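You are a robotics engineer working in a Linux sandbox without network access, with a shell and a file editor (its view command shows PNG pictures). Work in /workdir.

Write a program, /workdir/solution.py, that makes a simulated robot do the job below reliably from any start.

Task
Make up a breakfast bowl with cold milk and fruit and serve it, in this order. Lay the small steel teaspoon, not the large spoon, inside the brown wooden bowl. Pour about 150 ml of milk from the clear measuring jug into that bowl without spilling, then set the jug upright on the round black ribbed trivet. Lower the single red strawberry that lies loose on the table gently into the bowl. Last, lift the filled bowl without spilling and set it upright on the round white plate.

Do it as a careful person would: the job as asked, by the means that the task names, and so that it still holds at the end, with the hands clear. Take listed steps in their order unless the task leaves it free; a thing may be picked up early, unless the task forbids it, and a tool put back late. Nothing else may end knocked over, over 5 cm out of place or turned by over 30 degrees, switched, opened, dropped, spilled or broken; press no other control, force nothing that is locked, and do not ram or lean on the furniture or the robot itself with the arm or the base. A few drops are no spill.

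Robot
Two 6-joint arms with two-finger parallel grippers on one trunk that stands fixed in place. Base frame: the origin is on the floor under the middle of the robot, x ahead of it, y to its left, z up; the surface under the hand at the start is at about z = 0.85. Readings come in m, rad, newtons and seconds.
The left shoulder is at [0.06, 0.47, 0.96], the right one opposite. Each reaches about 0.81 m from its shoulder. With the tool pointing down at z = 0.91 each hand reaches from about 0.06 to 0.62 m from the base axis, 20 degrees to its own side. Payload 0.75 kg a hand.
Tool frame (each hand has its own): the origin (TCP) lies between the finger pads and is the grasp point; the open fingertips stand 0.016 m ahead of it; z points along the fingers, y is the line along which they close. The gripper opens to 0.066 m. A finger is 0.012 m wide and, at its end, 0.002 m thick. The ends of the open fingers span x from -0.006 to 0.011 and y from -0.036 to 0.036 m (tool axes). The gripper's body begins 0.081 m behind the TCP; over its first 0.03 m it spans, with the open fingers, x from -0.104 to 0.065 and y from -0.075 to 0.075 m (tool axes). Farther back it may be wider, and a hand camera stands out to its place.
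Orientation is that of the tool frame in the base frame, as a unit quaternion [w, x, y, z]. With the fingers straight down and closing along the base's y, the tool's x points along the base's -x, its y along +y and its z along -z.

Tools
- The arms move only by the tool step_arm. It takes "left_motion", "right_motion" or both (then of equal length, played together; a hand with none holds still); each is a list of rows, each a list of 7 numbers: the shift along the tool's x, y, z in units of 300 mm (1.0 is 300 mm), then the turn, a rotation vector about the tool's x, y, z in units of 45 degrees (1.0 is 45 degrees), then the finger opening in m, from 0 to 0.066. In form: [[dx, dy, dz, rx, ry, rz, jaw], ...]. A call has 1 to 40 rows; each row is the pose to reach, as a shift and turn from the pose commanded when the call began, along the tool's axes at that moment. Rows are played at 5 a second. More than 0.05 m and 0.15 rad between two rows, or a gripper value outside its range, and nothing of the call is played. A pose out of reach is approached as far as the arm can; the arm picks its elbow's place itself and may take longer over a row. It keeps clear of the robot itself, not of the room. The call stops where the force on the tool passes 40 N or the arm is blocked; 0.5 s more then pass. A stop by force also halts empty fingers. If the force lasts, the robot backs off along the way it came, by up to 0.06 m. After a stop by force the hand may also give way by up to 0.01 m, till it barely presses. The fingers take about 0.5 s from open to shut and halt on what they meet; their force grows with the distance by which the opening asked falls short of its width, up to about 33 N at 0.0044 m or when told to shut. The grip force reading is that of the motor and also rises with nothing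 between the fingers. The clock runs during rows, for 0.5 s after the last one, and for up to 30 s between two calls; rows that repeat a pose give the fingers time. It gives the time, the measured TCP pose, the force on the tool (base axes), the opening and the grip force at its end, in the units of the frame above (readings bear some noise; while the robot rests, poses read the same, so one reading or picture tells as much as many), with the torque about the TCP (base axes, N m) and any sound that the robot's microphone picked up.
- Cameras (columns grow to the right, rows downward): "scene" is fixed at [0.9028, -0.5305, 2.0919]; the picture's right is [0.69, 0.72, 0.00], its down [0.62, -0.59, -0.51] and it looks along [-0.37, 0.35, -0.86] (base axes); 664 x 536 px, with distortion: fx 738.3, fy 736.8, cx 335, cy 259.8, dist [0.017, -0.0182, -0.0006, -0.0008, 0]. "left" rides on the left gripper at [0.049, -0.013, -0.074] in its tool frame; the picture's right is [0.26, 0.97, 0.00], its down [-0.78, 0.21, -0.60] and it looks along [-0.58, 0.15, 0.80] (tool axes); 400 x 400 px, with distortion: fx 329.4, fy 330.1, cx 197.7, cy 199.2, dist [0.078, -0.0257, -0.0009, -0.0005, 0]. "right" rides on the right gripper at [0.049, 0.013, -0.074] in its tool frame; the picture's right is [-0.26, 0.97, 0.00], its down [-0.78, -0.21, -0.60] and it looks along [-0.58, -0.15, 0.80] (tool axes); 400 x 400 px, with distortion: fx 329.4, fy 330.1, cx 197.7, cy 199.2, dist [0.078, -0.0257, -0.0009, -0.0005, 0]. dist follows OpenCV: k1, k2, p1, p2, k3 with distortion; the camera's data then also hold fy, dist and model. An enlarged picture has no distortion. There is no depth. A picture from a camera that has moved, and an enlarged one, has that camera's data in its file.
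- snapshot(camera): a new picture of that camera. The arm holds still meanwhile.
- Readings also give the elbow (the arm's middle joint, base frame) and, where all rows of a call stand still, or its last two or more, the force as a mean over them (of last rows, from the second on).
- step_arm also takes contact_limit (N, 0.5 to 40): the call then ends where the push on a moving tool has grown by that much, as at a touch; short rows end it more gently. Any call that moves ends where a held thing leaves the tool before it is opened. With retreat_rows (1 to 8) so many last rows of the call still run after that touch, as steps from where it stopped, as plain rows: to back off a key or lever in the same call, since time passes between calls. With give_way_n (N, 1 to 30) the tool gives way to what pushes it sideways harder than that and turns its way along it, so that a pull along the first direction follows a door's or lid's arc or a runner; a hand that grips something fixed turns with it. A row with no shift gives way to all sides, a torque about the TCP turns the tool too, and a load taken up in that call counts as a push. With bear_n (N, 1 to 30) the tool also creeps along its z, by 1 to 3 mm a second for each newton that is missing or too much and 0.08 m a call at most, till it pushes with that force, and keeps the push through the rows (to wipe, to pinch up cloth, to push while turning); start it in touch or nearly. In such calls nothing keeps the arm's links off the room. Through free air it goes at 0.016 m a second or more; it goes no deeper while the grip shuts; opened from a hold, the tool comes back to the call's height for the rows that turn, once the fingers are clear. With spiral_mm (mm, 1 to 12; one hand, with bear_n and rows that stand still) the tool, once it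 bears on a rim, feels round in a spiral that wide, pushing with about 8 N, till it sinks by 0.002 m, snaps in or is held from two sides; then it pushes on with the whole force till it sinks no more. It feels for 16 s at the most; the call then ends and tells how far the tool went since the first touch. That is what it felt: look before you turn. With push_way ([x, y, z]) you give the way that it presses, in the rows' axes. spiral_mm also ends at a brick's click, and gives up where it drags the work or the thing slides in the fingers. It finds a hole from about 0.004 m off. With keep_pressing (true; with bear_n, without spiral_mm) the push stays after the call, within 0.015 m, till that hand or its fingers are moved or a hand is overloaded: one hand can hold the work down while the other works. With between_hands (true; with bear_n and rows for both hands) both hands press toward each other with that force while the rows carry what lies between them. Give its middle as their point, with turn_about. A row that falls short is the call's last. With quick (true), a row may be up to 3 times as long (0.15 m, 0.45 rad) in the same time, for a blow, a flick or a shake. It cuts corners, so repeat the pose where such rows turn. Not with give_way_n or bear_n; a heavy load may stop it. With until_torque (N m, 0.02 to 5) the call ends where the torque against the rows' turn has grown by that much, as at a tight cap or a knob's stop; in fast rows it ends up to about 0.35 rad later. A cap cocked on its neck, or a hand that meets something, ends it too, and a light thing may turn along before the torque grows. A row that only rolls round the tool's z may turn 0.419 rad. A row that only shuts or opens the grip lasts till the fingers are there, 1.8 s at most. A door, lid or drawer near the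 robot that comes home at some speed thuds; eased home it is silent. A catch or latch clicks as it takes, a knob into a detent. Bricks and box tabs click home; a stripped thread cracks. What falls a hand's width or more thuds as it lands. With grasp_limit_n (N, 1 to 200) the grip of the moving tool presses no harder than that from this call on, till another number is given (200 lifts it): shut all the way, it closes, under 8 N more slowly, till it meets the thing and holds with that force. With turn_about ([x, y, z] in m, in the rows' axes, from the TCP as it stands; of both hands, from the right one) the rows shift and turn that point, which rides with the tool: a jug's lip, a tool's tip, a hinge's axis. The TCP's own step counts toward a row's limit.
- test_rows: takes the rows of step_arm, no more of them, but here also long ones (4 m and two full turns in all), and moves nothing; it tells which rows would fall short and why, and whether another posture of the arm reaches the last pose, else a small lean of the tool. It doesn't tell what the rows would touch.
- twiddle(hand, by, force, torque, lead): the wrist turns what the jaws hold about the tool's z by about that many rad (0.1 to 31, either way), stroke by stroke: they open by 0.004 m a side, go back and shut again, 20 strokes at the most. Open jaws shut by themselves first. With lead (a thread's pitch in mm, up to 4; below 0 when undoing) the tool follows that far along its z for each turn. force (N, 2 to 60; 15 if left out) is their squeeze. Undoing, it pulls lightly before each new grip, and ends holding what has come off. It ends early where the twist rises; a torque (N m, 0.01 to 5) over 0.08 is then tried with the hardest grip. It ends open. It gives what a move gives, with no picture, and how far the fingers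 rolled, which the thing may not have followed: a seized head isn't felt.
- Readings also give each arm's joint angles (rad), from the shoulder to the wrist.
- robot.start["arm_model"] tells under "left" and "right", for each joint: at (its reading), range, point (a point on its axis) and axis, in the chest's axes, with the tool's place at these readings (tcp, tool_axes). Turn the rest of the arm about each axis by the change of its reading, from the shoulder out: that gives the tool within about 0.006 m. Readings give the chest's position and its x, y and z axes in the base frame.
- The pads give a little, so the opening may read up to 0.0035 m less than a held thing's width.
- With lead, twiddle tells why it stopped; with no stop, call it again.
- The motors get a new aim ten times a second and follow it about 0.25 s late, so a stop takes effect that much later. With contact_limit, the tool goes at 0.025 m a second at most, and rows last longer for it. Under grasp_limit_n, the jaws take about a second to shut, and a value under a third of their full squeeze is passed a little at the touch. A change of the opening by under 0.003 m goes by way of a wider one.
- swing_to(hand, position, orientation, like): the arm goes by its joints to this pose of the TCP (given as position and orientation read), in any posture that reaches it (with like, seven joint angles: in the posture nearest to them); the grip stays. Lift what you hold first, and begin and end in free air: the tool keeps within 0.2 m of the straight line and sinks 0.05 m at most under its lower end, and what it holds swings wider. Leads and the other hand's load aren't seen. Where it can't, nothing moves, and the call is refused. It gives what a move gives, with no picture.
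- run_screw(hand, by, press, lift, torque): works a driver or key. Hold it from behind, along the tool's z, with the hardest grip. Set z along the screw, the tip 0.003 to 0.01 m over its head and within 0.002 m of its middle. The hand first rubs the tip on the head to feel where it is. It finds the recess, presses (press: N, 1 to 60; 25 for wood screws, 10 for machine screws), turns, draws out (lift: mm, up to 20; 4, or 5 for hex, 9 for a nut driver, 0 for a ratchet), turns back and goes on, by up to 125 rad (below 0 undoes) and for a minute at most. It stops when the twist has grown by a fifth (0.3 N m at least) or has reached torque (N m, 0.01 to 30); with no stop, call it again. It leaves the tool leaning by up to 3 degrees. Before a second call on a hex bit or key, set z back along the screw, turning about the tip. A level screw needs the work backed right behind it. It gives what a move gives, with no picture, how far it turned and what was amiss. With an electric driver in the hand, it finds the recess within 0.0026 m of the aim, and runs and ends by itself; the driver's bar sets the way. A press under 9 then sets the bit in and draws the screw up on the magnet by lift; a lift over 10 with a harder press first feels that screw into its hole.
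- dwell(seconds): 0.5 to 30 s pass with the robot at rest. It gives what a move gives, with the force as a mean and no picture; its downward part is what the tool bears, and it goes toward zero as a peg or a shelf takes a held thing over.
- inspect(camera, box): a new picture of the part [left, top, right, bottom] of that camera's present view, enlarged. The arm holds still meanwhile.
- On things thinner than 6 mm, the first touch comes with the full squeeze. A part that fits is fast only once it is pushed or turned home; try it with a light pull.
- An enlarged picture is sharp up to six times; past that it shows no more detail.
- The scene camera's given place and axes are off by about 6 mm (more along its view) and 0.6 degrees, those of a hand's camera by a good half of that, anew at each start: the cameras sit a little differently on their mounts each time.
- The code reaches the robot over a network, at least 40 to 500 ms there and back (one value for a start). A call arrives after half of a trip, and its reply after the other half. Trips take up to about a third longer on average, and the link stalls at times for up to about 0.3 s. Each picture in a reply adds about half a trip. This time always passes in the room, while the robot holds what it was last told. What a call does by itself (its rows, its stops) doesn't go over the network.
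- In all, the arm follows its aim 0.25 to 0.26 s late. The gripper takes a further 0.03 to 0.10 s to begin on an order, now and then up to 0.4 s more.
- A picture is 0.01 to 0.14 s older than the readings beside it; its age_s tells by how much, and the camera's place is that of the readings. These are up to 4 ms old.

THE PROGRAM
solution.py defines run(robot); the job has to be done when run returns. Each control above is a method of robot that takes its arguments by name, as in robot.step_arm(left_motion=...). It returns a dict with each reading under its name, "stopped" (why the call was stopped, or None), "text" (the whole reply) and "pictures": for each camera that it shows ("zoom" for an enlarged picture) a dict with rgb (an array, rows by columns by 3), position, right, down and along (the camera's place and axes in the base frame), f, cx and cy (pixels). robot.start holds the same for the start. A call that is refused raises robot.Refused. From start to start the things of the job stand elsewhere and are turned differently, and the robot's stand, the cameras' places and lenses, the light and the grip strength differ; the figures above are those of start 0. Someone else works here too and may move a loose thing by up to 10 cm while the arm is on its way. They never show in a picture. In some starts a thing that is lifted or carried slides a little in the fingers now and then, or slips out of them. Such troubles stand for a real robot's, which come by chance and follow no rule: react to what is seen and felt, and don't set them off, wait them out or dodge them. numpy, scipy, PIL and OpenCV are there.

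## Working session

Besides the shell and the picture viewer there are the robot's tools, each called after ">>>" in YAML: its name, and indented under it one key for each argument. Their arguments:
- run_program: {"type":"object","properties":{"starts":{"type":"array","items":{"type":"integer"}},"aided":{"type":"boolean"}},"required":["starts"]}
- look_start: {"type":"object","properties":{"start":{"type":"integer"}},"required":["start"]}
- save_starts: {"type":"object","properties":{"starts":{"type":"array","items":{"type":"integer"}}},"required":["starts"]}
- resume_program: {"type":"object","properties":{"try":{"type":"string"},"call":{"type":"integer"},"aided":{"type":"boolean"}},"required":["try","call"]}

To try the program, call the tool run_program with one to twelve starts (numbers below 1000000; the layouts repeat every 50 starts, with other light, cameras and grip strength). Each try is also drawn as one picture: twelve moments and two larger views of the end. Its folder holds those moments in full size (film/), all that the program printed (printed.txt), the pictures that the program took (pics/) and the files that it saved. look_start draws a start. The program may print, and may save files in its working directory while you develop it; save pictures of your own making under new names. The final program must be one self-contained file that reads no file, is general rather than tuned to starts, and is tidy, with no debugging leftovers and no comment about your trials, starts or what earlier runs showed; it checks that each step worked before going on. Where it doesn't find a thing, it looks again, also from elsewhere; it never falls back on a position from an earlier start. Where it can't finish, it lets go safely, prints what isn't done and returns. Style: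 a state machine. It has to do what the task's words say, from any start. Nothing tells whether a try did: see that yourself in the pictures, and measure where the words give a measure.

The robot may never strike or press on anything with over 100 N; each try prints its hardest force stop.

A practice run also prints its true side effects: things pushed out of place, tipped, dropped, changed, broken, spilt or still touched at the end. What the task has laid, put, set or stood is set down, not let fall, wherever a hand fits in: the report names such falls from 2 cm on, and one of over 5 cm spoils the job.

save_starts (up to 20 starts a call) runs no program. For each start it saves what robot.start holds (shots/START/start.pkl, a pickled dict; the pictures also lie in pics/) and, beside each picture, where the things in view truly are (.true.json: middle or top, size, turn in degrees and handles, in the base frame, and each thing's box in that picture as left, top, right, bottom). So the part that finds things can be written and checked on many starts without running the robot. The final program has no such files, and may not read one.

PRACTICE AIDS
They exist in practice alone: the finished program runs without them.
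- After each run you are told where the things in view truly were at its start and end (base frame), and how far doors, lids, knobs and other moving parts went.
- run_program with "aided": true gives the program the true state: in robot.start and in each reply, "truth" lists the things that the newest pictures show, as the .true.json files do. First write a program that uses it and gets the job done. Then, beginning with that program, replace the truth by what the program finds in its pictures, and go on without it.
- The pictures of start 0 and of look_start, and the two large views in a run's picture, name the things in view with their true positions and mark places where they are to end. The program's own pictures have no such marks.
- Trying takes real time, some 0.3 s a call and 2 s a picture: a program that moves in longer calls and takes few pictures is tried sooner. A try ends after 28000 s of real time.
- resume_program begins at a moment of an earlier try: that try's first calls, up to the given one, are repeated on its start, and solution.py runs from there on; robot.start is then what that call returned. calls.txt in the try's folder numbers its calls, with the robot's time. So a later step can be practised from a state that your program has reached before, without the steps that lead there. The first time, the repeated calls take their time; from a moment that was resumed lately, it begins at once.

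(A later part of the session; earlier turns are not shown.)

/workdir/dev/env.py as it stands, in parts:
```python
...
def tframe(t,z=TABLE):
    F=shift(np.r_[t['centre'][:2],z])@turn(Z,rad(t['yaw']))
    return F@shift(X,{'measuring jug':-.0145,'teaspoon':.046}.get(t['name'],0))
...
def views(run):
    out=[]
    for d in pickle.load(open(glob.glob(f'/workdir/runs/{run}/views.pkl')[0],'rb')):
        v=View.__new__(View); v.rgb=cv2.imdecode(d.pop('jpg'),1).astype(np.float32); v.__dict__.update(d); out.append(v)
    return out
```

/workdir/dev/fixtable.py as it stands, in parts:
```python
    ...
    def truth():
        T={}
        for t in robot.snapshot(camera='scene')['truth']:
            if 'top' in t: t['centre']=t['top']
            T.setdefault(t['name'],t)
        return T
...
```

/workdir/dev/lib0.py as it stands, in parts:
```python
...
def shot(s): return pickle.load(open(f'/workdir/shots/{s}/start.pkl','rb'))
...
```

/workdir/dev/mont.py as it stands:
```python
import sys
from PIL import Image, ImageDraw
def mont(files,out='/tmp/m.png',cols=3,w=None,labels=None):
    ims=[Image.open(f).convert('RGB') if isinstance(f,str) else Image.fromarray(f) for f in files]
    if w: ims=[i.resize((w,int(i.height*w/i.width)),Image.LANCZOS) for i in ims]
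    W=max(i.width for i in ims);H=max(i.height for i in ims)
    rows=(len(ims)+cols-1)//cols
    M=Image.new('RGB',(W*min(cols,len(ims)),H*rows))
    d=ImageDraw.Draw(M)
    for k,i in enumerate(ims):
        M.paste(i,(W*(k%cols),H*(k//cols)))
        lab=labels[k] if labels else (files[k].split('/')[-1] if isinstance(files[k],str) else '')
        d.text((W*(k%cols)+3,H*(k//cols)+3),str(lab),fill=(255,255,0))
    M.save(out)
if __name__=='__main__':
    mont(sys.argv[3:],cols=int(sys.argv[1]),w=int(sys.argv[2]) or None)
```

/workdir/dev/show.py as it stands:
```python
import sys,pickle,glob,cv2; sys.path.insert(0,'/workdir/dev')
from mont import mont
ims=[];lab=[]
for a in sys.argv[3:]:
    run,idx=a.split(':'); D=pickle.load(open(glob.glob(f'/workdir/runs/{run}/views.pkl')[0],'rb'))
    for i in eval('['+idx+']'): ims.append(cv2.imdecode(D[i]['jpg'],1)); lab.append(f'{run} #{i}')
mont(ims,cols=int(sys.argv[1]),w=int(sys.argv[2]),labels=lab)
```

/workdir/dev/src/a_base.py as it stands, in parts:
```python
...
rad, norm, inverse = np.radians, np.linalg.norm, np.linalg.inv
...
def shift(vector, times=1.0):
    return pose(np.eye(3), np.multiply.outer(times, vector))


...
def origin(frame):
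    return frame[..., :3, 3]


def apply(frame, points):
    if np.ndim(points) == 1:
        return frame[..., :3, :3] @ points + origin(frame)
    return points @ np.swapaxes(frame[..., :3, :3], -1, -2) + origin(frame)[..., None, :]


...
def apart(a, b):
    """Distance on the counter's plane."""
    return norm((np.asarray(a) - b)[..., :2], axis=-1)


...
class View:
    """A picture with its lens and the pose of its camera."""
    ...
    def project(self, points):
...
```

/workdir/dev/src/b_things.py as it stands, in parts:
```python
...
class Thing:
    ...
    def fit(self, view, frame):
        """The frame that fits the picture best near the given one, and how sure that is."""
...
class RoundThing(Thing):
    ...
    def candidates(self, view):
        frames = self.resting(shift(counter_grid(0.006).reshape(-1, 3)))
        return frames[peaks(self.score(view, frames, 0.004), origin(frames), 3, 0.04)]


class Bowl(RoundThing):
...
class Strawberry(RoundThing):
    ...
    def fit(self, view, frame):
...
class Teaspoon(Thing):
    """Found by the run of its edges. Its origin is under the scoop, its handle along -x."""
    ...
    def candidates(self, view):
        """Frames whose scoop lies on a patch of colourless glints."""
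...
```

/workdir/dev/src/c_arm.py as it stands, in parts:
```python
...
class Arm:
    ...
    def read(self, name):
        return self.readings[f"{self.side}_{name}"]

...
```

>>> run_program:
  starts: [119,120,121,122,123,124,126,128,132,134,143,191]
  aided: true

```text
start 119: the program ran to its end; ended at 421 s after 296 calls; force stops 8, the hardest at 40 N; side effects: none; picture: runs/014_start119/film.png
truly, at the start (base frame, m): teaspoon middle [0.377, -0.013, 0.857], turned -87.0 degrees; wooden bowl middle [0.51, -0.081, 0.882], turned 4.0 degrees; measuring jug middle [0.38, 0.276, 0.922], turned 31.0 degrees; trivet top [0.628, 0.196, 0.868], turned -42.0 degrees; strawberry middle [0.324, -0.287, 0.863], turned -1.0 degrees; side plate middle [0.507, -0.288, 0.86], turned 83.0 degrees
truly, at the end (base frame, m): teaspoon middle [0.533, -0.269, 0.901], turned -148.0 degrees; wooden bowl middle [0.508, -0.286, 0.888], turned -41.0 degrees; measuring jug middle [0.639, 0.206, 0.94], turned 45.0 degrees; trivet top [0.628, 0.196, 0.868], turned -42.0 degrees; strawberry middle [0.484, -0.315, 0.887], turned 47.0 degrees; side plate middle [0.507, -0.288, 0.86], turned 83.0 degrees
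truly, parts that move: kitchen scale tare button slides from 0 (shut) to 2 (open) mm: -0 at the start, -0 to -0 on the way, -0 at the end; left hot plate heat dial turns from 210 (shut) to 0 (open) degrees: 210 at the start, 210 to 210 on the way, 210 at the end; right hot plate heat dial turns from 210 (shut) to 0 (open) degrees: 210 at the start, 210 to 210 on the way, 210 at the end; dial turns from 0 (shut) to 355 (open) degrees: 0 at the start, 0 to 0 on the way, 0 at the end
While trying to pour the milk: the arm is held up.
While trying to pour the milk: the arm is held up.
While trying to pour the milk: the arm is held up.
While trying to pour the milk: the arm is held up.
While trying to pour the milk: the arm is held up.
While trying to pour the milk: the arm is held up.
Breakfast is served, with about 153 ml of milk.

start 120: the program ran to its end; ended at 329 s after 247 calls; force stops 0; side effects: none; picture: runs/014_start120/film.png
truly, at the start (base frame, m): teaspoon middle [0.292, -0.072, 0.857], turned -80.0 degrees; wooden bowl middle [0.434, -0.015, 0.882], turned 3.0 degrees; measuring jug middle [0.323, 0.29, 0.922], turned 173.0 degrees; trivet top [0.675, 0.2, 0.868], turned -110.0 degrees; strawberry middle [0.295, -0.295, 0.863], turned -127.0 degrees; side plate middle [0.48, -0.331, 0.86], turned 75.0 degrees; kitchen scale tare button middle [0.664, -0.305, 0.869], slid to -0.0 (shut 0.0, open 0.002)
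truly, at the end (base frame, m): teaspoon middle [0.501, -0.307, 0.9], turned -133.0 degrees; wooden bowl middle [0.481, -0.329, 0.888], turned -24.0 degrees; measuring jug middle [0.664, 0.186, 0.94], turned -152.0 degrees; trivet top [0.675, 0.2, 0.868], turned -110.0 degrees; strawberry middle [0.452, -0.361, 0.883], turned 46.0 degrees; side plate middle [0.48, -0.331, 0.86], turned 76.0 degrees
truly, parts that move: kitchen scale tare button slides from 0 (shut) to 2 (open) mm: -0 at the start, -0 to -0 on the way, -0 at the end; left hot plate heat dial turns from 210 (shut) to 0 (open) degrees: 210 at the start, 210 to 210 on the way, 210 at the end
Breakfast is served, with about 153 ml of milk.

start 121: the program ran to its end; ended at 409 s after 307 calls; force stops 0; side effects: none; picture: runs/014_start121/film.png
truly, at the start (base frame, m): teaspoon middle [0.316, -0.036, 0.857], turned 118.0 degrees; wooden bowl middle [0.529, -0.016, 0.882], turned -83.0 degrees; measuring jug middle [0.427, 0.306, 0.922], turned 132.0 degrees; trivet top [0.69, 0.309, 0.868], turned 33.0 degrees; strawberry middle [0.336, -0.247, 0.863], turned -50.0 degrees; side plate middle [0.545, -0.248, 0.86], turned 167.0 degrees
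truly, at the end (base frame, m): teaspoon middle [0.567, -0.27, 0.9], turned 115.0 degrees; wooden bowl middle [0.543, -0.25, 0.888], turned -93.0 degrees; measuring jug middle [0.697, 0.323, 0.94], turned 75.0 degrees; strawberry middle [0.516, -0.24, 0.874], turned 104.0 degrees; side plate middle [0.545, -0.248, 0.86], turned 167.0 degrees
truly, parts that move: kitchen scale tare button slides from 0 (shut) to 2 (open) mm: -0 at the start, -0 to -0 on the way, -0 at the end; left hot plate heat dial turns from 210 (shut) to 0 (open) degrees: 210 at the start, 210 to 210 on the way, 210 at the end; right hot plate heat dial turns from 210 (shut) to 0 (open) degrees: 210 at the start, 210 to 210 on the way, 210 at the end; dial turns from 0 (shut) to 355 (open) degrees: 0 at the start, 0 to 0 on the way, 0 at the end
Breakfast is served, with about 149 ml of milk.

start 122: the program ran to its end; ended at 361 s after 247 calls; force stops 0; side effects: none; picture: runs/014_start122/film.png
truly, at the start (base frame, m): teaspoon middle [0.252, -0.11, 0.857], turned 103.0 degrees; wooden bowl middle [0.423, -0.046, 0.882], turned 2.0 degrees; measuring jug middle [0.317, 0.227, 0.922], turned 121.0 degrees; trivet top [0.641, 0.178, 0.868], turned 145.0 degrees; strawberry middle [0.256, -0.319, 0.863], turned 143.0 degrees; side plate middle [0.424, -0.276, 0.86], turned -92.0 degrees
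truly, at the end (base frame, m): teaspoon middle [0.452, -0.296, 0.901], turned 146.0 degrees; wooden bowl middle [0.424, -0.278, 0.888], turned -31.0 degrees; measuring jug middle [0.642, 0.196, 0.94], turned 104.0 degrees; trivet top [0.641, 0.178, 0.868], turned 145.0 degrees; strawberry middle [0.393, -0.259, 0.886], turned -79.0 degrees; side plate middle [0.424, -0.276, 0.86], turned -92.0 degrees
truly, parts that move: kitchen scale tare button slides from 0 (shut) to 2 (open) mm: -0 at the start, -0 to -0 on the way, -0 at the end; left hot plate heat dial turns from 210 (shut) to 0 (open) degrees: 210 at the start, 210 to 210 on the way, 210 at the end; dial turns from 0 (shut) to 355 (open) degrees: 0 at the start, 0 to 0 on the way, 0 at the end
Breakfast is served, with about 144 ml of milk.

start 123: the program ran to its end; ended at 395 s after 258 calls; force stops 0; side effects: none; picture: runs/014_start123/film.png
truly, at the start (base frame, m): teaspoon middle [0.29, -0.122, 0.857], turned -90.0 degrees; wooden bowl middle [0.412, -0.102, 0.882], turned 168.0 degrees; measuring jug middle [0.309, 0.21, 0.922], turned -67.0 degrees; trivet top [0.686, 0.145, 0.868], turned 145.0 degrees; strawberry middle [0.298, -0.281, 0.863], turned -126.0 degrees; side plate middle [0.472, -0.333, 0.86], turned -178.0 degrees
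truly, at the end (base frame, m): teaspoon middle [0.483, -0.3, 0.9], turned -120.0 degrees; wooden bowl middle [0.469, -0.322, 0.888], turned 151.0 degrees; measuring jug middle [0.695, 0.159, 0.94], turned 71.0 degrees; trivet top [0.686, 0.145, 0.868], turned 145.0 degrees; strawberry middle [0.438, -0.349, 0.885], turned 39.0 degrees; side plate middle [0.473, -0.333, 0.86], turned -178.0 degrees
truly, parts that move: kitchen scale tare button slides from 0 (shut) to 2 (open) mm: -0 at the start, -0 to -0 on the way, -0 at the end; left hot plate heat dial turns from 210 (shut) to 0 (open) degrees: 210 at the start, 210 to 210 on the way, 210 at the end; dial turns from 0 (shut) to 355 (open) degrees: 0 at the start, 0 to 0 on the way, 0 at the end
Breakfast is served, with about 153 ml of milk.

start 124: the program ran to its end; ended at 359 s after 259 calls; force stops 0; side effects: none; picture: runs/014_start124/film.png
truly, at the start (base frame, m): teaspoon middle [0.269, -0.037, 0.857], turned 62.0 degrees; wooden bowl middle [0.465, -0.013, 0.882], turned -80.0 degrees; measuring jug middle [0.292, 0.194, 0.922], turned 95.0 degrees; trivet top [0.601, 0.263, 0.868], turned 111.0 degrees; strawberry middle [0.326, -0.209, 0.863], turned -131.0 degrees; side plate middle [0.496, -0.225, 0.86], turned -3.0 degrees; trivet middle [0.601, 0.263, 0.859], turned 111.0 degrees
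truly, at the end (base frame, m): teaspoon middle [0.491, -0.259, 0.902], turned 81.0 degrees; wooden bowl middle [0.497, -0.224, 0.888], turned -93.0 degrees; measuring jug middle [0.596, 0.272, 0.94], turned 108.0 degrees; trivet top [0.601, 0.263, 0.868], turned 111.0 degrees; strawberry middle [0.511, -0.198, 0.879], turned -114.0 degrees; side plate middle [0.497, -0.225, 0.86], turned -3.0 degrees
truly, parts that move: kitchen scale tare button slides from 0 (shut) to 2 (open) mm: -0 at the start, -0 to -0 on the way, -0 at the end; left hot plate heat dial turns from 210 (shut) to 0 (open) degrees: 210 at the start, 210 to 210 on the way, 210 at the end; right hot plate heat dial turns from 210 (shut) to 0 (open) degrees: 210 at the start, 210 to 210 on the way, 210 at the end
Breakfast is served, with about 146 ml of milk.

start 126: the program ran to its end; ended at 541 s after 348 calls; force stops 0; side effects: none; picture: runs/014_start126/film.png
truly, at the start (base frame, m): teaspoon middle [0.326, 0.048, 0.857], turned 97.0 degrees; wooden bowl middle [0.48, -0.058, 0.882], turned -78.0 degrees; measuring jug middle [0.408, 0.273, 0.922], turned -102.0 degrees; trivet top [0.707, 0.26, 0.868], turned 174.0 degrees; strawberry middle [0.295, -0.209, 0.863], turned 11.0 degrees; side plate middle [0.547, -0.301, 0.86], turned -20.0 degrees
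truly, at the end (base frame, m): teaspoon middle [0.53, -0.326, 0.901], turned 61.0 degrees; wooden bowl middle [0.547, -0.298, 0.888], turned -94.0 degrees; measuring jug middle [0.691, 0.242, 0.94], turned -127.0 degrees; strawberry middle [0.577, -0.268, 0.881], turned -123.0 degrees; side plate middle [0.547, -0.301, 0.86], turned -20.0 degrees
truly, parts that move: kitchen scale tare button slides from 0 (shut) to 2 (open) mm: -0 at the start, -0 to -0 on the way, -0 at the end; left hot plate heat dial turns from 210 (shut) to 0 (open) degrees: 210 at the start, 210 to 210 on the way, 210 at the end
While trying to lay the teaspoon in the bowl: the teaspoon has to be held in another way.
Breakfast is served, with about 151 ml of milk.

start 128: the program ran to its end; ended at 424 s after 310 calls; force stops 0; side effects: none; picture: runs/014_start128/film.png
truly, at the start (base frame, m): teaspoon middle [0.31, -0.02, 0.857], turned -90.0 degrees; wooden bowl middle [0.519, 0.007, 0.882], turned -91.0 degrees; measuring jug middle [0.372, 0.235, 0.922], turned -31.0 degrees; trivet top [0.663, 0.236, 0.868], turned 53.0 degrees; strawberry middle [0.308, -0.148, 0.863], turned -3.0 degrees; side plate middle [0.512, -0.249, 0.86], turned 164.0 degrees; trivet middle [0.663, 0.236, 0.859], turned 53.0 degrees
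truly, at the end (base frame, m): teaspoon middle [0.534, -0.242, 0.9], turned -171.0 degrees; wooden bowl middle [0.508, -0.249, 0.888], turned -137.0 degrees; measuring jug middle [0.669, 0.217, 0.94], turned -121.0 degrees; trivet top [0.663, 0.236, 0.868], turned 53.0 degrees; strawberry middle [0.478, -0.255, 0.88], turned 7.0 degrees; side plate middle [0.512, -0.249, 0.86], turned 164.0 degrees
truly, parts that move: kitchen scale tare button slides from 0 (shut) to 2 (open) mm: -0 at the start, -0 to -0 on the way, -0 at the end; left hot plate heat dial turns from 210 (shut) to 0 (open) degrees: 210 at the start, 210 to 210 on the way, 210 at the end; right hot plate heat dial turns from 210 (shut) to 0 (open) degrees: 210 at the start, 210 to 210 on the way, 210 at the end
Breakfast is served, with about 155 ml of milk.

start 132: the program ran to its end; ended at 442 s after 242 calls; force stops 0; side effects: none; picture: runs/014_start132/film.png
truly, at the start (base frame, m): teaspoon middle [0.279, -0.035, 0.857], turned 81.0 degrees; wooden bowl middle [0.426, 0.0, 0.882], turned -94.0 degrees; measuring jug middle [0.396, 0.28, 0.922], turned -38.0 degrees; trivet top [0.652, 0.272, 0.868], turned 33.0 degrees; strawberry middle [0.266, -0.153, 0.863], turned -147.0 degrees; side plate middle [0.449, -0.233, 0.86], turned -84.0 degrees; trivet middle [0.652, 0.272, 0.859], turned 33.0 degrees
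truly, at the end (base frame, m): teaspoon middle [0.338, -0.073, 0.857], turned 71.0 degrees; wooden bowl middle [0.426, 0.0, 0.882], turned -94.0 degrees; measuring jug middle [0.396, 0.28, 0.922], turned -38.0 degrees; trivet top [0.652, 0.272, 0.868], turned 33.0 degrees; strawberry middle [0.266, -0.153, 0.863], turned -147.0 degrees; side plate middle [0.449, -0.233, 0.86], turned -84.0 degrees
truly, parts that move: kitchen scale tare button slides from 0 (shut) to 2 (open) mm: -0 at the start, -0 to -0 on the way, -0 at the end
While trying to pick up the teaspoon: the teaspoon is no longer where it was.
While trying to pick up the teaspoon: the teaspoon is no longer where it was.
While trying to pick up the teaspoon: the teaspoon is no longer where it was.
While trying to pick up the teaspoon: the fingers did not close on the teaspoon.
While trying to pick up the teaspoon: the fingers did not close on the teaspoon.
While trying to pick up the teaspoon: the fingers did not close on the teaspoon.
While trying to pick up the teaspoon: the fingers did not close on the teaspoon.
While trying to pick up the teaspoon: the teaspoon is no longer where it was.
While trying to pick up the teaspoon: the fingers did not close on the teaspoon.
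Not done: pick up the teaspoon; lay the teaspoon in the bowl; pick up the jug; pour the milk; set the jug on the trivet; pick up the strawberry; lower the strawberry into the bowl; lift the bowl; set the bowl on the plate.

start 134: the program ran to its end; ended at 418 s after 270 calls; force stops 0; side effects: none; picture: runs/014_start134/film.png
truly, at the start (base frame, m): teaspoon middle [0.28, -0.011, 0.857], turned -74.0 degrees; wooden bowl middle [0.446, -0.011, 0.882], turned -10.0 degrees; measuring jug middle [0.309, 0.211, 0.922], turned 52.0 degrees; trivet top [0.535, 0.24, 0.868], turned -98.0 degrees; strawberry middle [0.251, -0.206, 0.863], turned 163.0 degrees; side plate middle [0.426, -0.319, 0.86], turned -120.0 degrees; trivet middle [0.535, 0.24, 0.859], turned -98.0 degrees
truly, at the end (base frame, m): teaspoon middle [0.422, -0.307, 0.898], turned -151.0 degrees; wooden bowl middle [0.412, -0.326, 0.888], turned -47.0 degrees; measuring jug middle [0.549, 0.253, 0.94], turned 64.0 degrees; trivet top [0.535, 0.24, 0.868], turned -98.0 degrees; strawberry middle [0.415, -0.345, 0.875], turned -38.0 degrees; side plate middle [0.421, -0.321, 0.86], turned -120.0 degrees
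truly, parts that move: kitchen scale tare button slides from 0 (shut) to 2 (open) mm: -0 at the start, -0 to -0 on the way, -0 at the end; left hot plate heat dial turns from 210 (shut) to 0 (open) degrees: 210 at the start, 210 to 210 on the way, 210 at the end
Breakfast is served, with about 157 ml of milk.

start 143: the program ran to its end; ended at 477 s after 317 calls; force stops 0; side effects: none; picture: runs/014_start143/film.png
truly, at the start (base frame, m): teaspoon middle [0.32, -0.168, 0.857], turned 117.0 degrees; wooden bowl middle [0.541, -0.08, 0.882], turned -4.0 degrees; measuring jug middle [0.378, 0.083, 0.922], turned -175.0 degrees; trivet top [0.613, 0.245, 0.868], turned 68.0 degrees; strawberry middle [0.31, -0.287, 0.863], turned -82.0 degrees; side plate middle [0.526, -0.316, 0.86], turned 80.0 degrees
truly, at the end (base frame, m): teaspoon middle [0.555, -0.306, 0.901], turned -168.0 degrees; wooden bowl middle [0.527, -0.316, 0.888], turned 14.0 degrees; measuring jug middle [0.599, 0.233, 0.94], turned -135.0 degrees; trivet top [0.613, 0.245, 0.868], turned 68.0 degrees; strawberry middle [0.5, -0.321, 0.881], turned 10.0 degrees; side plate middle [0.526, -0.316, 0.86], turned 80.0 degrees
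truly, parts that move: kitchen scale tare button slides from 0 (shut) to 2 (open) mm: -0 at the start, -0 to -0 on the way, -0 at the end; left hot plate heat dial turns from 210 (shut) to 0 (open) degrees: 210 at the start, 210 to 210 on the way, 210 at the end; right hot plate heat dial turns from 210 (shut) to 0 (open) degrees: 210 at the start, 210 to 210 on the way, 210 at the end
Breakfast is served, with about 149 ml of milk.

start 191: the program ran to its end; ended at 469 s after 292 calls; force stops 0; side effects: none; picture: runs/014_start191/film.png
truly, at the start (base frame, m): teaspoon middle [0.336, -0.006, 0.857], turned 173.0 degrees; wooden bowl middle [0.571, 0.037, 0.882], turned 138.0 degrees; measuring jug middle [0.353, 0.213, 0.922], turned 82.0 degrees; trivet top [0.616, 0.264, 0.868], turned 180.0 degrees; strawberry middle [0.335, -0.164, 0.863], turned -137.0 degrees; side plate middle [0.546, -0.215, 0.86], turned 71.0 degrees
truly, at the end (base frame, m): teaspoon middle [0.556, -0.237, 0.9], turned 143.0 degrees; wooden bowl middle [0.541, -0.211, 0.888], turned 101.0 degrees; measuring jug middle [0.622, 0.275, 0.94], turned 89.0 degrees; trivet top [0.616, 0.264, 0.868], turned 180.0 degrees; strawberry middle [0.53, -0.177, 0.876], turned -156.0 degrees; side plate middle [0.546, -0.215, 0.86], turned 71.0 degrees
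truly, parts that move: kitchen scale tare button slides from 0 (shut) to 2 (open) mm: -0 at the start, -0 to -0 on the way, -0 at the end; left hot plate heat dial turns from 210 (shut) to 0 (open) degrees: 210 at the start, 210 to 210 on the way, 210 at the end; right hot plate heat dial turns from 210 (shut) to 0 (open) degrees: 210 at the start, 210 to 210 on the way, 210 at the end
Breakfast is served, with about 144 ml of milk.
```

```bash
cd /workdir; sed -i '/#DEV FORCE/d' dev/src/e_job.py; grep -v -E "step |present [pjws]|present tr" runs/014_start132/log.txt | cut -c1-150 | sed -n 4,62p
```

```text
== CHECK_SPOON 11.1 cpu 3.6268 wall 33.0374
   fit plate scene 0.5155 [ 0.439 -0.247  0.85 ] [-0.6 7.2 0.0 | 0.0 0.0 0.0] #6 true-est [10 14 0] yaw -84 tilt 0/0.0
   fit trivet scene 0.5334 [0.647 0.266 0.85 ] [-3.3 -2.3 0.0 | 0.0 0.0 0.0] #7
   fit wooden bowl scene 0.6648 [ 0.417 -0.01   0.85 ] [1.0 4.0 0.0 | 0.0 0.0 0.0] #8 true-est [9 10 1] yaw -94 tilt 0/0.0
   fit jug scene 0.7364 [0.377 0.283 0.85 ] [-2.6 -3.0 0.0 | 0.0 0.0 -39.7] #9 true-est [7 6 -0] yaw 2 tilt 0/0.0
   fit strawberry scene 0.4931 [ 0.254 -0.166  0.85 ] [-0.3 4.0 0.0 | -0.0 -0.0 -150.0] #10 true-est [12 13 0] yaw 3 tilt 21/0.0
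   fit teaspoon scene 0.5506 [ 0.276 -0.003  0.85 ] [-4.0 0.6 0.0 | 0.0 0.0 80.8] #11 true-est [11 13 0] yaw 0 tilt 0/0.0
== TAKE_SPOON 11.1 cpu 6.2429 wall 55.5974
   plan 0.3275 left lean 15.0 cam up 0.2588 [-1.093  0.524  1.27  -0.189  1.128 -2.458]
   left look 150 err [-11.8 -13.0 -0.1 | 1.4 -1.8 -1.4] new [-5.1 -4.7 -4.0 | 0.3 -1.1 -0.5] sd [0.8 0.7 0.9 | 0.3 0.4 0.1]
   left look 144 err [-11.7 -13.0 0.0 | 1.3 -1.7 -1.5] new [-0.1 -0.1 0.0 | -0.1 -0.2 -0.2] sd [1.2 0.9 1.1 | 0.4 0.7 0.1]
   gone? #14 true-est [70 -25 0] yaw -10 tilt 13/0.0
   present teaspoon 400 share 0.7297 ratio -0.4189
   present teaspoon 536 share 1.0 ratio -0.6067
TROUBLE the teaspoon is no longer where it was
   picture 15
== CHECK_SPOON 37.8 cpu 9.0916 wall 89.7675
   fit wooden bowl scene 0.6569 [ 0.417 -0.01   0.85 ] [0.0 0.0 0.0 | 0.0 0.0 0.0] #16 true-est [9 10 1] yaw -94 tilt 0/0.0
   fit teaspoon scene 0.1674 [ 0.289 -0.021  0.85 ] [13.6 -18.0 0.0 | 0.0 0.0 28.3] #17 true-est [34 -9 0] yaw -38 tilt 13/0.0
   fit teaspoon scene 0.4395 [ 0.349 -0.123  0.858] [39.4 21.0 8.2 | 44.3 16.6 -133.0] #18 true-est [-35 29 -34] yaw -150 tilt 13/36.9
   fit teaspoon scene 0.3514 [0.23  0.396 0.85 ] [3.2 1.8 0.0 | 0.0 0.0 -87.0] #19 true-est [110 -515 0] yaw 158 tilt 13/0.0
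   fit teaspoon scene 0.3786 [ 0.653 -0.223  0.85 ] [-3.4 15.6 0.0 | 0.0 0.0 102.5] #20 true-est [-325 195 0] yaw -31 tilt 13/0.0
   fit teaspoon scene 0.4188 [ 0.654 -0.305  0.85 ] [-2.4 -7.6 0.0 | 0.0 0.0 161.9] #21 true-est [-359 246 0] yaw -91 tilt 13/0.0
   fit teaspoon scene 0.3374 [0.664 0.346 0.868] [20.0 8.8 18.0 | 0.0 0.0 41.2] #22 true-est [-291 -389 -18] yaw 30 tilt 13/0.0
   fit teaspoon scene 0.251 [ 0.423 -0.007  0.865] [6.0 3.0 14.8 | 23.7 28.9 -76.1] #23 true-est [-78 -99 -40] yaw 150 tilt 13/34.6
   fit teaspoon scene 0.2428 [0.612 0.263 0.868] [-35.0 -3.0 18.0 | -0.0 -0.0 -156.8] #24 true-est [-316 -354 -18] yaw -132 tilt 13/0.0
   fit teaspoon scene 0.1297 [ 0.439 -0.232  0.859] [0.0 15.0 8.6 | 4.5 7.3 -63.3] #25 true-est [-81 119 -15] yaw 134 tilt 13/8.2
== TAKE_SPOON 51.5 cpu 15.4253 wall 149.7652
   plan 1.2367 right lean 0.0 cam up -0.0 [ 0.921  0.013  2.053 -0.257  0.461 -2.683]
   right look 197 err [-13.2 -14.2 -0.5 | -3.4 -3.9 2.5] new [-5.6 -12.3 -4.2 | -1.8 -2.0 -0.2] sd [1.7 1.3 1.4 | 0.6 1.0 0.2]
   right look 115 err [-12.9 -13.8 -1.2 | -2.9 -3.7 2.6] new [-1.3 0.3 0.4 | 0.5 -0.7 0.3] sd [2.2 1.8 1.9 | 0.8 1.2 0.2]
   gone? #28 true-est [-35 29 -34] yaw -150 tilt 13/36.9
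   present teaspoon 400 share 0.7297 ratio -0.3067
   present teaspoon 536 share 1.0 ratio 1.4615
   right look 76 err [-15.5 -13.4 1.0 | -3.2 -5.8 2.4] new [-2.9 -0.0 1.9 | -0.1 -2.5 -0.2] sd [4.0 3.6 4.0 | 1.9 2.8 0.8]
   gone? #30 true-est [-35 29 -34] yaw -150 tilt 13/36.9
   present teaspoon 400 share 0.7838 ratio -0.4562
   present teaspoon 536 share 1.0 ratio 1.4337
TROUBLE the teaspoon is no longer where it was
   picture 31
== CHECK_SPOON 86.9 cpu 17.1394 wall 197.7326
   fit wooden bowl scene 0.666 [ 0.417 -0.01   0.85 ] [0.0 0.0 0.0 | 0.0 0.0 0.0] #32 true-est [9 10 1] yaw -94 tilt 0/0.0
   fit teaspoon scene 0.4256 [ 0.349 -0.123  0.858] [0.0 0.0 0.0 | 0.0 0.0 0.0] #33 true-est [-35 29 -34] yaw -150 tilt 13/36.9
== TAKE_SPOON 104.7 cpu 18.0033 wall 227.4258
   plan 1.2116 right lean 0.0 cam up -0.0 [ 0.913  0.039  2.002 -0.166  0.475 -2.752]
   right look 207 err [-13.0 -13.8 -1.0 | -3.6 -3.8 2.5] new [-0.9 0.2 0.0 | -0.5 -0.4 -0.0] sd [1.5 1.2 1.2 | 0.5 0.8 0.2]
   right look 113 err [-13.8 -13.0 0.2 | -3.5 -4.5 2.8] new [-1.1 0.8 1.4 | -0.2 -0.7 0.4] sd [2.6 1.8 1.9 | 0.7 1.4 0.2]
   gone? #36 true-est [-35 29 -34] yaw -150 tilt 13/36.9
   present teaspoon 400 share 0.7297 ratio -0.1557
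   present teaspoon 536 share 1.0 ratio 1.4008
   right look 76 err [-16.8 -12.5 0.8 | -3.7 -6.5 2.8] new [-3.9 0.8 1.7 | -0.4 -2.8 0.2] sd [3.6 2.9 3.2 | 1.5 2.5 0.6]
   gone? #38 true-est [-35 29 -34] yaw -150 tilt 13/36.9
   present teaspoon 400 share 0.7838 ratio -0.4338
   present teaspoon 536 share 1.0 ratio 1.4139
   right look: no match
   gone? #40 true-est [-35 29 -34] yaw -150 tilt 13/36.9
   present teaspoon 400 share 0.7838 ratio -0.3972
   present teaspoon 536 share 0.9459 ratio 1.5291
TROUBLE the teaspoon is no longer where it was
```

```bash
cd /workdir; sed -n '/== TAKE_JUG/,/== STAND_JUG/p' runs/014_start119/log.txt | grep -v -E "present|milk " | sed 's/the force on the tool passed its limit at//; s/(the readings.*one//' | cut -c1-130 | head -70
```

```text
== TAKE_JUG 84.3 cpu 10.5128 wall 194.7651
   fit trivet scene 0.5205 [0.623 0.18  0.85 ] [0.0 0.0 0.0 | 0.0 0.0 0.0] #28 true-est [5 16 0] yaw -42 tilt 0/0.0
   plan 1.884 left lean 64.0 cam up -0.8988 [ 0.166 -0.07   2.334 -1.372  1.063  2.13 ]
   left look 146 err [-6.3 -21.5 -3.5 | -2.1 -0.9 -1.4] new [-10.5 -2.2 -2.4 | 0.7 0.1 -0.2] sd [1.9 1.8 1.7 | 0.2 0.2 0.1]
   left look: no match
      step left [0.421 0.344 0.979] [-0.8 -2.1 -2.0 | -0.2 0.5 -0.2] [4.7, 2.7, -1.2]
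   left look: no match
   gone? #32 true-est [4 18 -0] yaw 2 tilt 0/0.0
      step left [0.434 0.32  0.966] [-2.2 -2.7 -3.0 | -0.1 0.3 -0.5] [-11.6, 1.7, 1.4]
      step left [0.434 0.32  0.966] [0.7 -1.5 -2.1 | 0.1 0.3 -0.1] [-4.9, 0.2, -7.3]
      step left [0.434 0.32  0.966] [2.5 0.3 -0.3 | 0.1 -0.4 0.1] [11.2, -0.6, -5.6]
      step left [0.434 0.32  0.966] [1.4 0.4 0.7 | 0.1 -0.4 0.0] [13.6, 0.2, -4.0]
   left look: no match
   gone? #34 true-est [4 18 -0] yaw 2 tilt 0/0.0
      step left [0.447 0.297 0.953] [-1.5 0.7 0.4 | -0.1 0.5 0.3] [-12.3, 2.8, 1.8]
      step left [0.447 0.297 0.953] [-0.5 -0.4 0.1 | 0.1 0.2 -0.2] [-12.2, 0.7, 0.7]
   left look: no match
   gone? #36 true-est [5 16 -0] yaw -0 tilt 0/0.0
   at grasp [-0.5 -0.4 0.1 | 0.1 0.2 -0.2]
   width 0.0095 31.4
      step left [0.448 0.296 0.988] [-2.0 0.6 -7.3 | 1.2 -0.6 -1.0] [-1.0, -1.9, -13.3]
      step left [0.448 0.296 0.988] [-1.0 0.1 0.7 | 0.2 -0.1 0.0] [1.1, -0.8, -12.7]
   lifted #37 true-est [7 15 -8] yaw -0 tilt 6/0.3 0.0091
== POUR 127.4 cpu 15.0858 wall 274.2889
   carry 1.6232 height 0.0608
      step left [0.696 0.091 0.993] [0.1 -0.6 -23.0 | 0.9 1.5 -0.0] [24.3, -9.2, -3.2]
      step left [0.696 0.091 0.993] [-0.1 -0.7 -24.9 | 0.9 1.8 0.2] [5.5, -3.6, -14.7]
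TROUBLE the arm is held up
   picture 38
== POUR 138.3 cpu 15.7321 wall 299.2846
   carry 1.2135 height 0.0398
STOP stopped in row 5 (left hand):  40 N  [] [-15.6, 6.5, -4.9]
TROUBLE the arm is held up
   picture 39
== POUR 141.2 cpu 16.3014 wall 309.2323
   carry 1.991 height 0.0399
STOP stopped in row 4 (left hand):  40 N  [] [-7.7, 2.8, -2.8]
      step left [0.696 0.091 0.993] [0.3 -0.1 -21.3 | 1.4 0.8 -0.4] [-7.7, 2.8, -2.8]
      step left [0.696 0.091 0.993] [1.6 0.9 -17.0 | 0.9 1.3 -0.2] [2.0, -1.1, -8.9]
STOP stopped in row 4 (left hand):  40 N  [] [2.5, -1.6, -0.9]
      step left [0.696 0.091 0.993] [1.9 1.0 -17.7 | 1.2 0.5 -0.3] [2.5, -1.6, -0.9]
TROUBLE the arm is held up
   picture 40
== POUR 148.3 cpu 16.8746 wall 327.5554
   carry 1.5473 height 0.0398
STOP stopped in row 4 (left hand):  40 N  [] [6.1, -3.1, -0.8]
      step left [0.696 0.091 0.993] [0.6 0.4 -21.6 | 1.6 0.7 -0.1] [6.1, -3.1, -0.8]
      step left [0.696 0.091 0.993] [-0.9 0.5 -22.6 | 1.0 2.1 -0.2] [-8.7, 3.5, -11.1]
TROUBLE the arm is held up
   picture 41
== POUR 154.4 cpu 17.4412 wall 343.7751
   carry 1.397 height 0.0398
STOP stopped in row 5 (left hand):  40 N  [] [-17.9, 7.5, -5.2]
TROUBLE the arm is held up
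   picture 42
== POUR 157.4 cpu 17.9603 wall 353.9343
   carry 2.0763 height 0.0399
STOP stopped in row 3 (left hand):  40 N  [] [-5.2, 1.6, -1.4]
      step left [0.696 0.091 0.993] [0.0 0.2 -18.7 | 1.5 0.5 -0.5] [-5.2, 1.6, -1.4]
      step left [0.696 0.091 0.993] [0.3 0.5 -19.1 | 1.0 1.4 0.2] [-4.6, 2.8, -10.8]
      step left [0.696 0.091 0.993] [-0.2 -1.2 -15.6 | 0.4 1.2 -0.2] [4.4, -2.7, -14.5]
TROUBLE the arm is held up
   picture 43
== POUR 164.7 cpu 18.5338 wall 372.1306
   carry 1.1203 height 0.0398
      step left [0.696 0.091 0.993] [-0.6 1.3 -19.9 | 0.9 1.4 -0.3] [2.9, -3.9, -10.9]
      step left [0.696 0.091 0.993] [0.5 0.1 -13.9 | 0.5 1.2 0.2] [22.0, -8.2, -12.9]
STOP stopped in row 3 (left hand):  40 N  [] [-3.6, 1.4, -0.9]
      step left [0.696 0.091 0.993] [1.1 0.4 -12.2 | 1.0 0.3 -0.1] [-3.6, 1.4, -0.9]
   brought #44 true-est [9 19 -8] yaw 0 tilt 6/1.0 0.0091
```

```bash
cd /workdir; python3 dev/show.py 4 340 014_start132:13,17,18,27 014_start119:37,38,39,44; for f in runs/01[234]_*/log.txt; do python3 - $f <<'E'
import sys,re,numpy as np
L=open(sys.argv[1]).read(); o=[]
for m in re.finditer(r'== (POUR|STAND_JUG|SERVE).*?carry \S+ height (\S+)\n(.*?)(brought|TROUBLE)',L,re.S):
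    st=re.findall(r'step (\w+) \[([^\]]*)\] \[(\S+) (\S+) (\S+)',m[3])
    if st and abs(float(st[0][4]))>6:
        p=np.array(st[0][1].split(),float); o.append('%s r%.2f h%s '%(m[1],np.hypot(p[0]-.06,p[1]-(.47 if st[0][0]=='left' else -.47)),m[2])+','.join(s[4] for s in st))
if o: print(sys.argv[1][5:17],' | '.join(o[:3]))
E
done
```

```text
012_start111 SERVE r0.50 h0.0439 7.6,7.6,0.8
013_start116 SERVE r0.36 h0.0425 7.5,3.5
013_start133 POUR r0.64 h0.0607 -7.7,-10.8,-9.7,-2.0
014_start119 POUR r0.74 h0.0608 -23.0,-24.9 | POUR r0.74 h0.0399 -21.3,-17.0,-17.7 | POUR r0.74 h0.0398 -21.6,-22.6
014_start126 STAND_JUG r0.66 h0.057 -6.6,-12.0,-8.8,1.5
```

View /tmp/m.png

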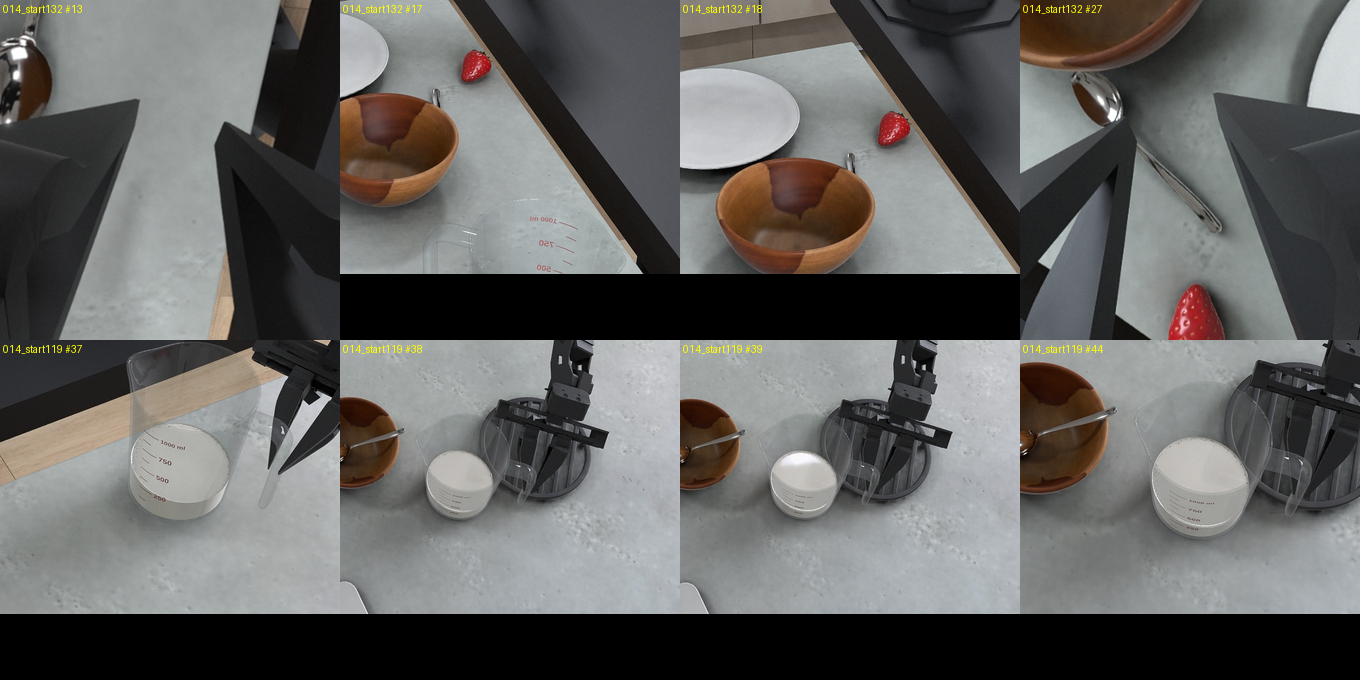

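```bash
cd /workdir; cat > dev/t_spoon3.py <<'E'
exec(open('/workdir/dev/env.py').read())
import re,warnings; warnings.simplefilter('ignore')
def search(sp,v,T):
    o=[]
    for g in sp.candidates(v):
        f,q=sp.fit(v,g)
        if q>.21 and apart(origin(f),origin(g))>.012: f,q=sp.fit(v,f)
        o.append(('*' if apart(origin(f),origin(T))<.05 and f[:3,0]@T[:3,0]>.8 else '')+'%.2f'%q)
    return ' '.join(o)
if sys.argv[1]=='a':
  for s in range(0,50,2):
    T=tframe(truth(s)['teaspoon'])
    for c in ('left','right'):
        v=View(shot(s)['pictures'][c]); u=v.project(apply(T,Teaspoon.SIDE))
        if u.min()>20 and u.max()<380 and u[:,1].max()<400: print(s,c,u[[0,-1]].astype(int).ravel(),search(Teaspoon(),v,T),flush=True)
else:
  for run in sorted(glob.glob('runs/014_*')):
    L=open(run+'/log.txt').read(); V=views(run[5:])
    def first(n,L): return shift(np.array(re.search(r'fit %s scene \S+ \[([^\]]*)\]'%n,L).group(1).split(),float))
    bo=Bowl(); bo.frame=first('wooden bowl',L); sp=Teaspoon(bo); v=[v for v in V if v.kind!='zoom'][0]
    print(run[-3:],'pre',search(sp,v,tframe(v.truth['teaspoon'])),end=' | ')
    m=re.search(r'pour \S+ ml .*#(\d+)',L)
    if m: v=V[int(m[1])]; bo.frame=bo.fit(v,tframe(v.truth['wooden bowl']))[0]; print('bowl %.2f'%sp.fit(v,bo.frame)[1],search(sp,v,tframe(v.truth['teaspoon'])),end='')
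    print(flush=True)
E
export OMP_NUM_THREADS=1; python3 dev/t_spoon3.py a > /tmp/a.txt & python3 dev/t_spoon3.py b; wait; cat /tmp/a.txt; grep -h "fit teaspoon scene" runs/01[34]*/log.txt | python3 -c "
import sys,re,numpy as np
T=[];F=[]
for l in sys.stdin:
    m=re.search(r'scene (\S+).*true-est \[([^\]]*)\] yaw (\S+)',l); (T if np.linalg.norm(np.array(m[2].split(),float))<45 and abs(float(m[3]))<12 else F).append(round(float(m[1]),2))
print(sorted(T)); print(sorted(F)[::-1][:40],len(F))"
```

```text
119 pre 0.33 *0.55 *0.55 0.34 0.14 | bowl 0.42 *0.43 0.44 0.32 0.25 0.32
120 pre 0.26 *0.47 *0.49 0.26 0.34 | bowl 0.51 0.21 0.36 0.36 0.41 0.41
121 pre 0.31 0.24 0.40 0.45 0.38 | bowl 0.55 0.28 0.32 0.38 0.25 0.39
122 pre 0.23 0.27 *0.53 *0.52 0.24 | bowl 0.53 0.14 0.49 0.28 0.32 0.23
123 pre 0.37 *0.52 *0.50 0.25 *0.27 | bowl 0.44 *0.44 0.40 0.39 0.23 0.25
124 pre 0.20 *0.51 *0.51 *0.51 0.29 | bowl 0.30 0.31 0.31 0.36 0.37 0.35
126 pre 0.26 0.25 *0.54 *0.53 0.21 | bowl 0.37 0.47 0.36 0.33 0.36 0.38
128 pre 0.25 0.22 *0.49 *0.49 0.26 | bowl 0.49 0.18 *0.50 0.36 0.30 0.20
132 pre 0.34 0.21 0.19 0.25 0.14 | 
134 pre 0.27 *0.43 0.33 *0.48 0.38 | bowl 0.48 *0.47 0.34 0.21 0.32 0.29
143 pre *0.55 0.32 *0.55 *0.55 0.28 | bowl 0.57 0.31 0.42 0.35 0.31 0.37
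191 pre 0.26 0.28 0.33 0.33 0.34 | bowl 0.55 *0.55 0.35 0.34 0.39 0.33
26 left [ 57  52 204  76] *0.50 0.18 0.39 0.34 0.28
[0.43, 0.45, 0.45, 0.45, 0.46, 0.46, 0.46, 0.47, 0.47, 0.47, 0.47, 0.47, 0.48, 0.48, 0.48, 0.49, 0.49, 0.49, 0.5, 0.5, 0.5, 0.5, 0.5, 0.5, 0.5, 0.5, 0.51, 0.51, 0.51, 0.52, 0.52, 0.52, 0.52, 0.52, 0.52, 0.52, 0.52, 0.52, 0.53, 0.53, 0.53, 0.53, 0.53, 0.54, 0.55, 0.55, 0.55, 0.55, 0.55, 0.56, 0.58, 0.59]
[0.47, 0.47, 0.47, 0.47, 0.45, 0.44, 0.44, 0.43, 0.43, 0.42, 0.4, 0.4, 0.39, 0.38, 0.38, 0.38, 0.37, 0.36, 0.36, 0.36, 0.36, 0.35, 0.35, 0.35, 0.35, 0.35, 0.35, 0.34, 0.34, 0.34, 0.34, 0.34, 0.33, 0.33, 0.33, 0.33, 0.33, 0.32, 0.32, 0.32] 109
```

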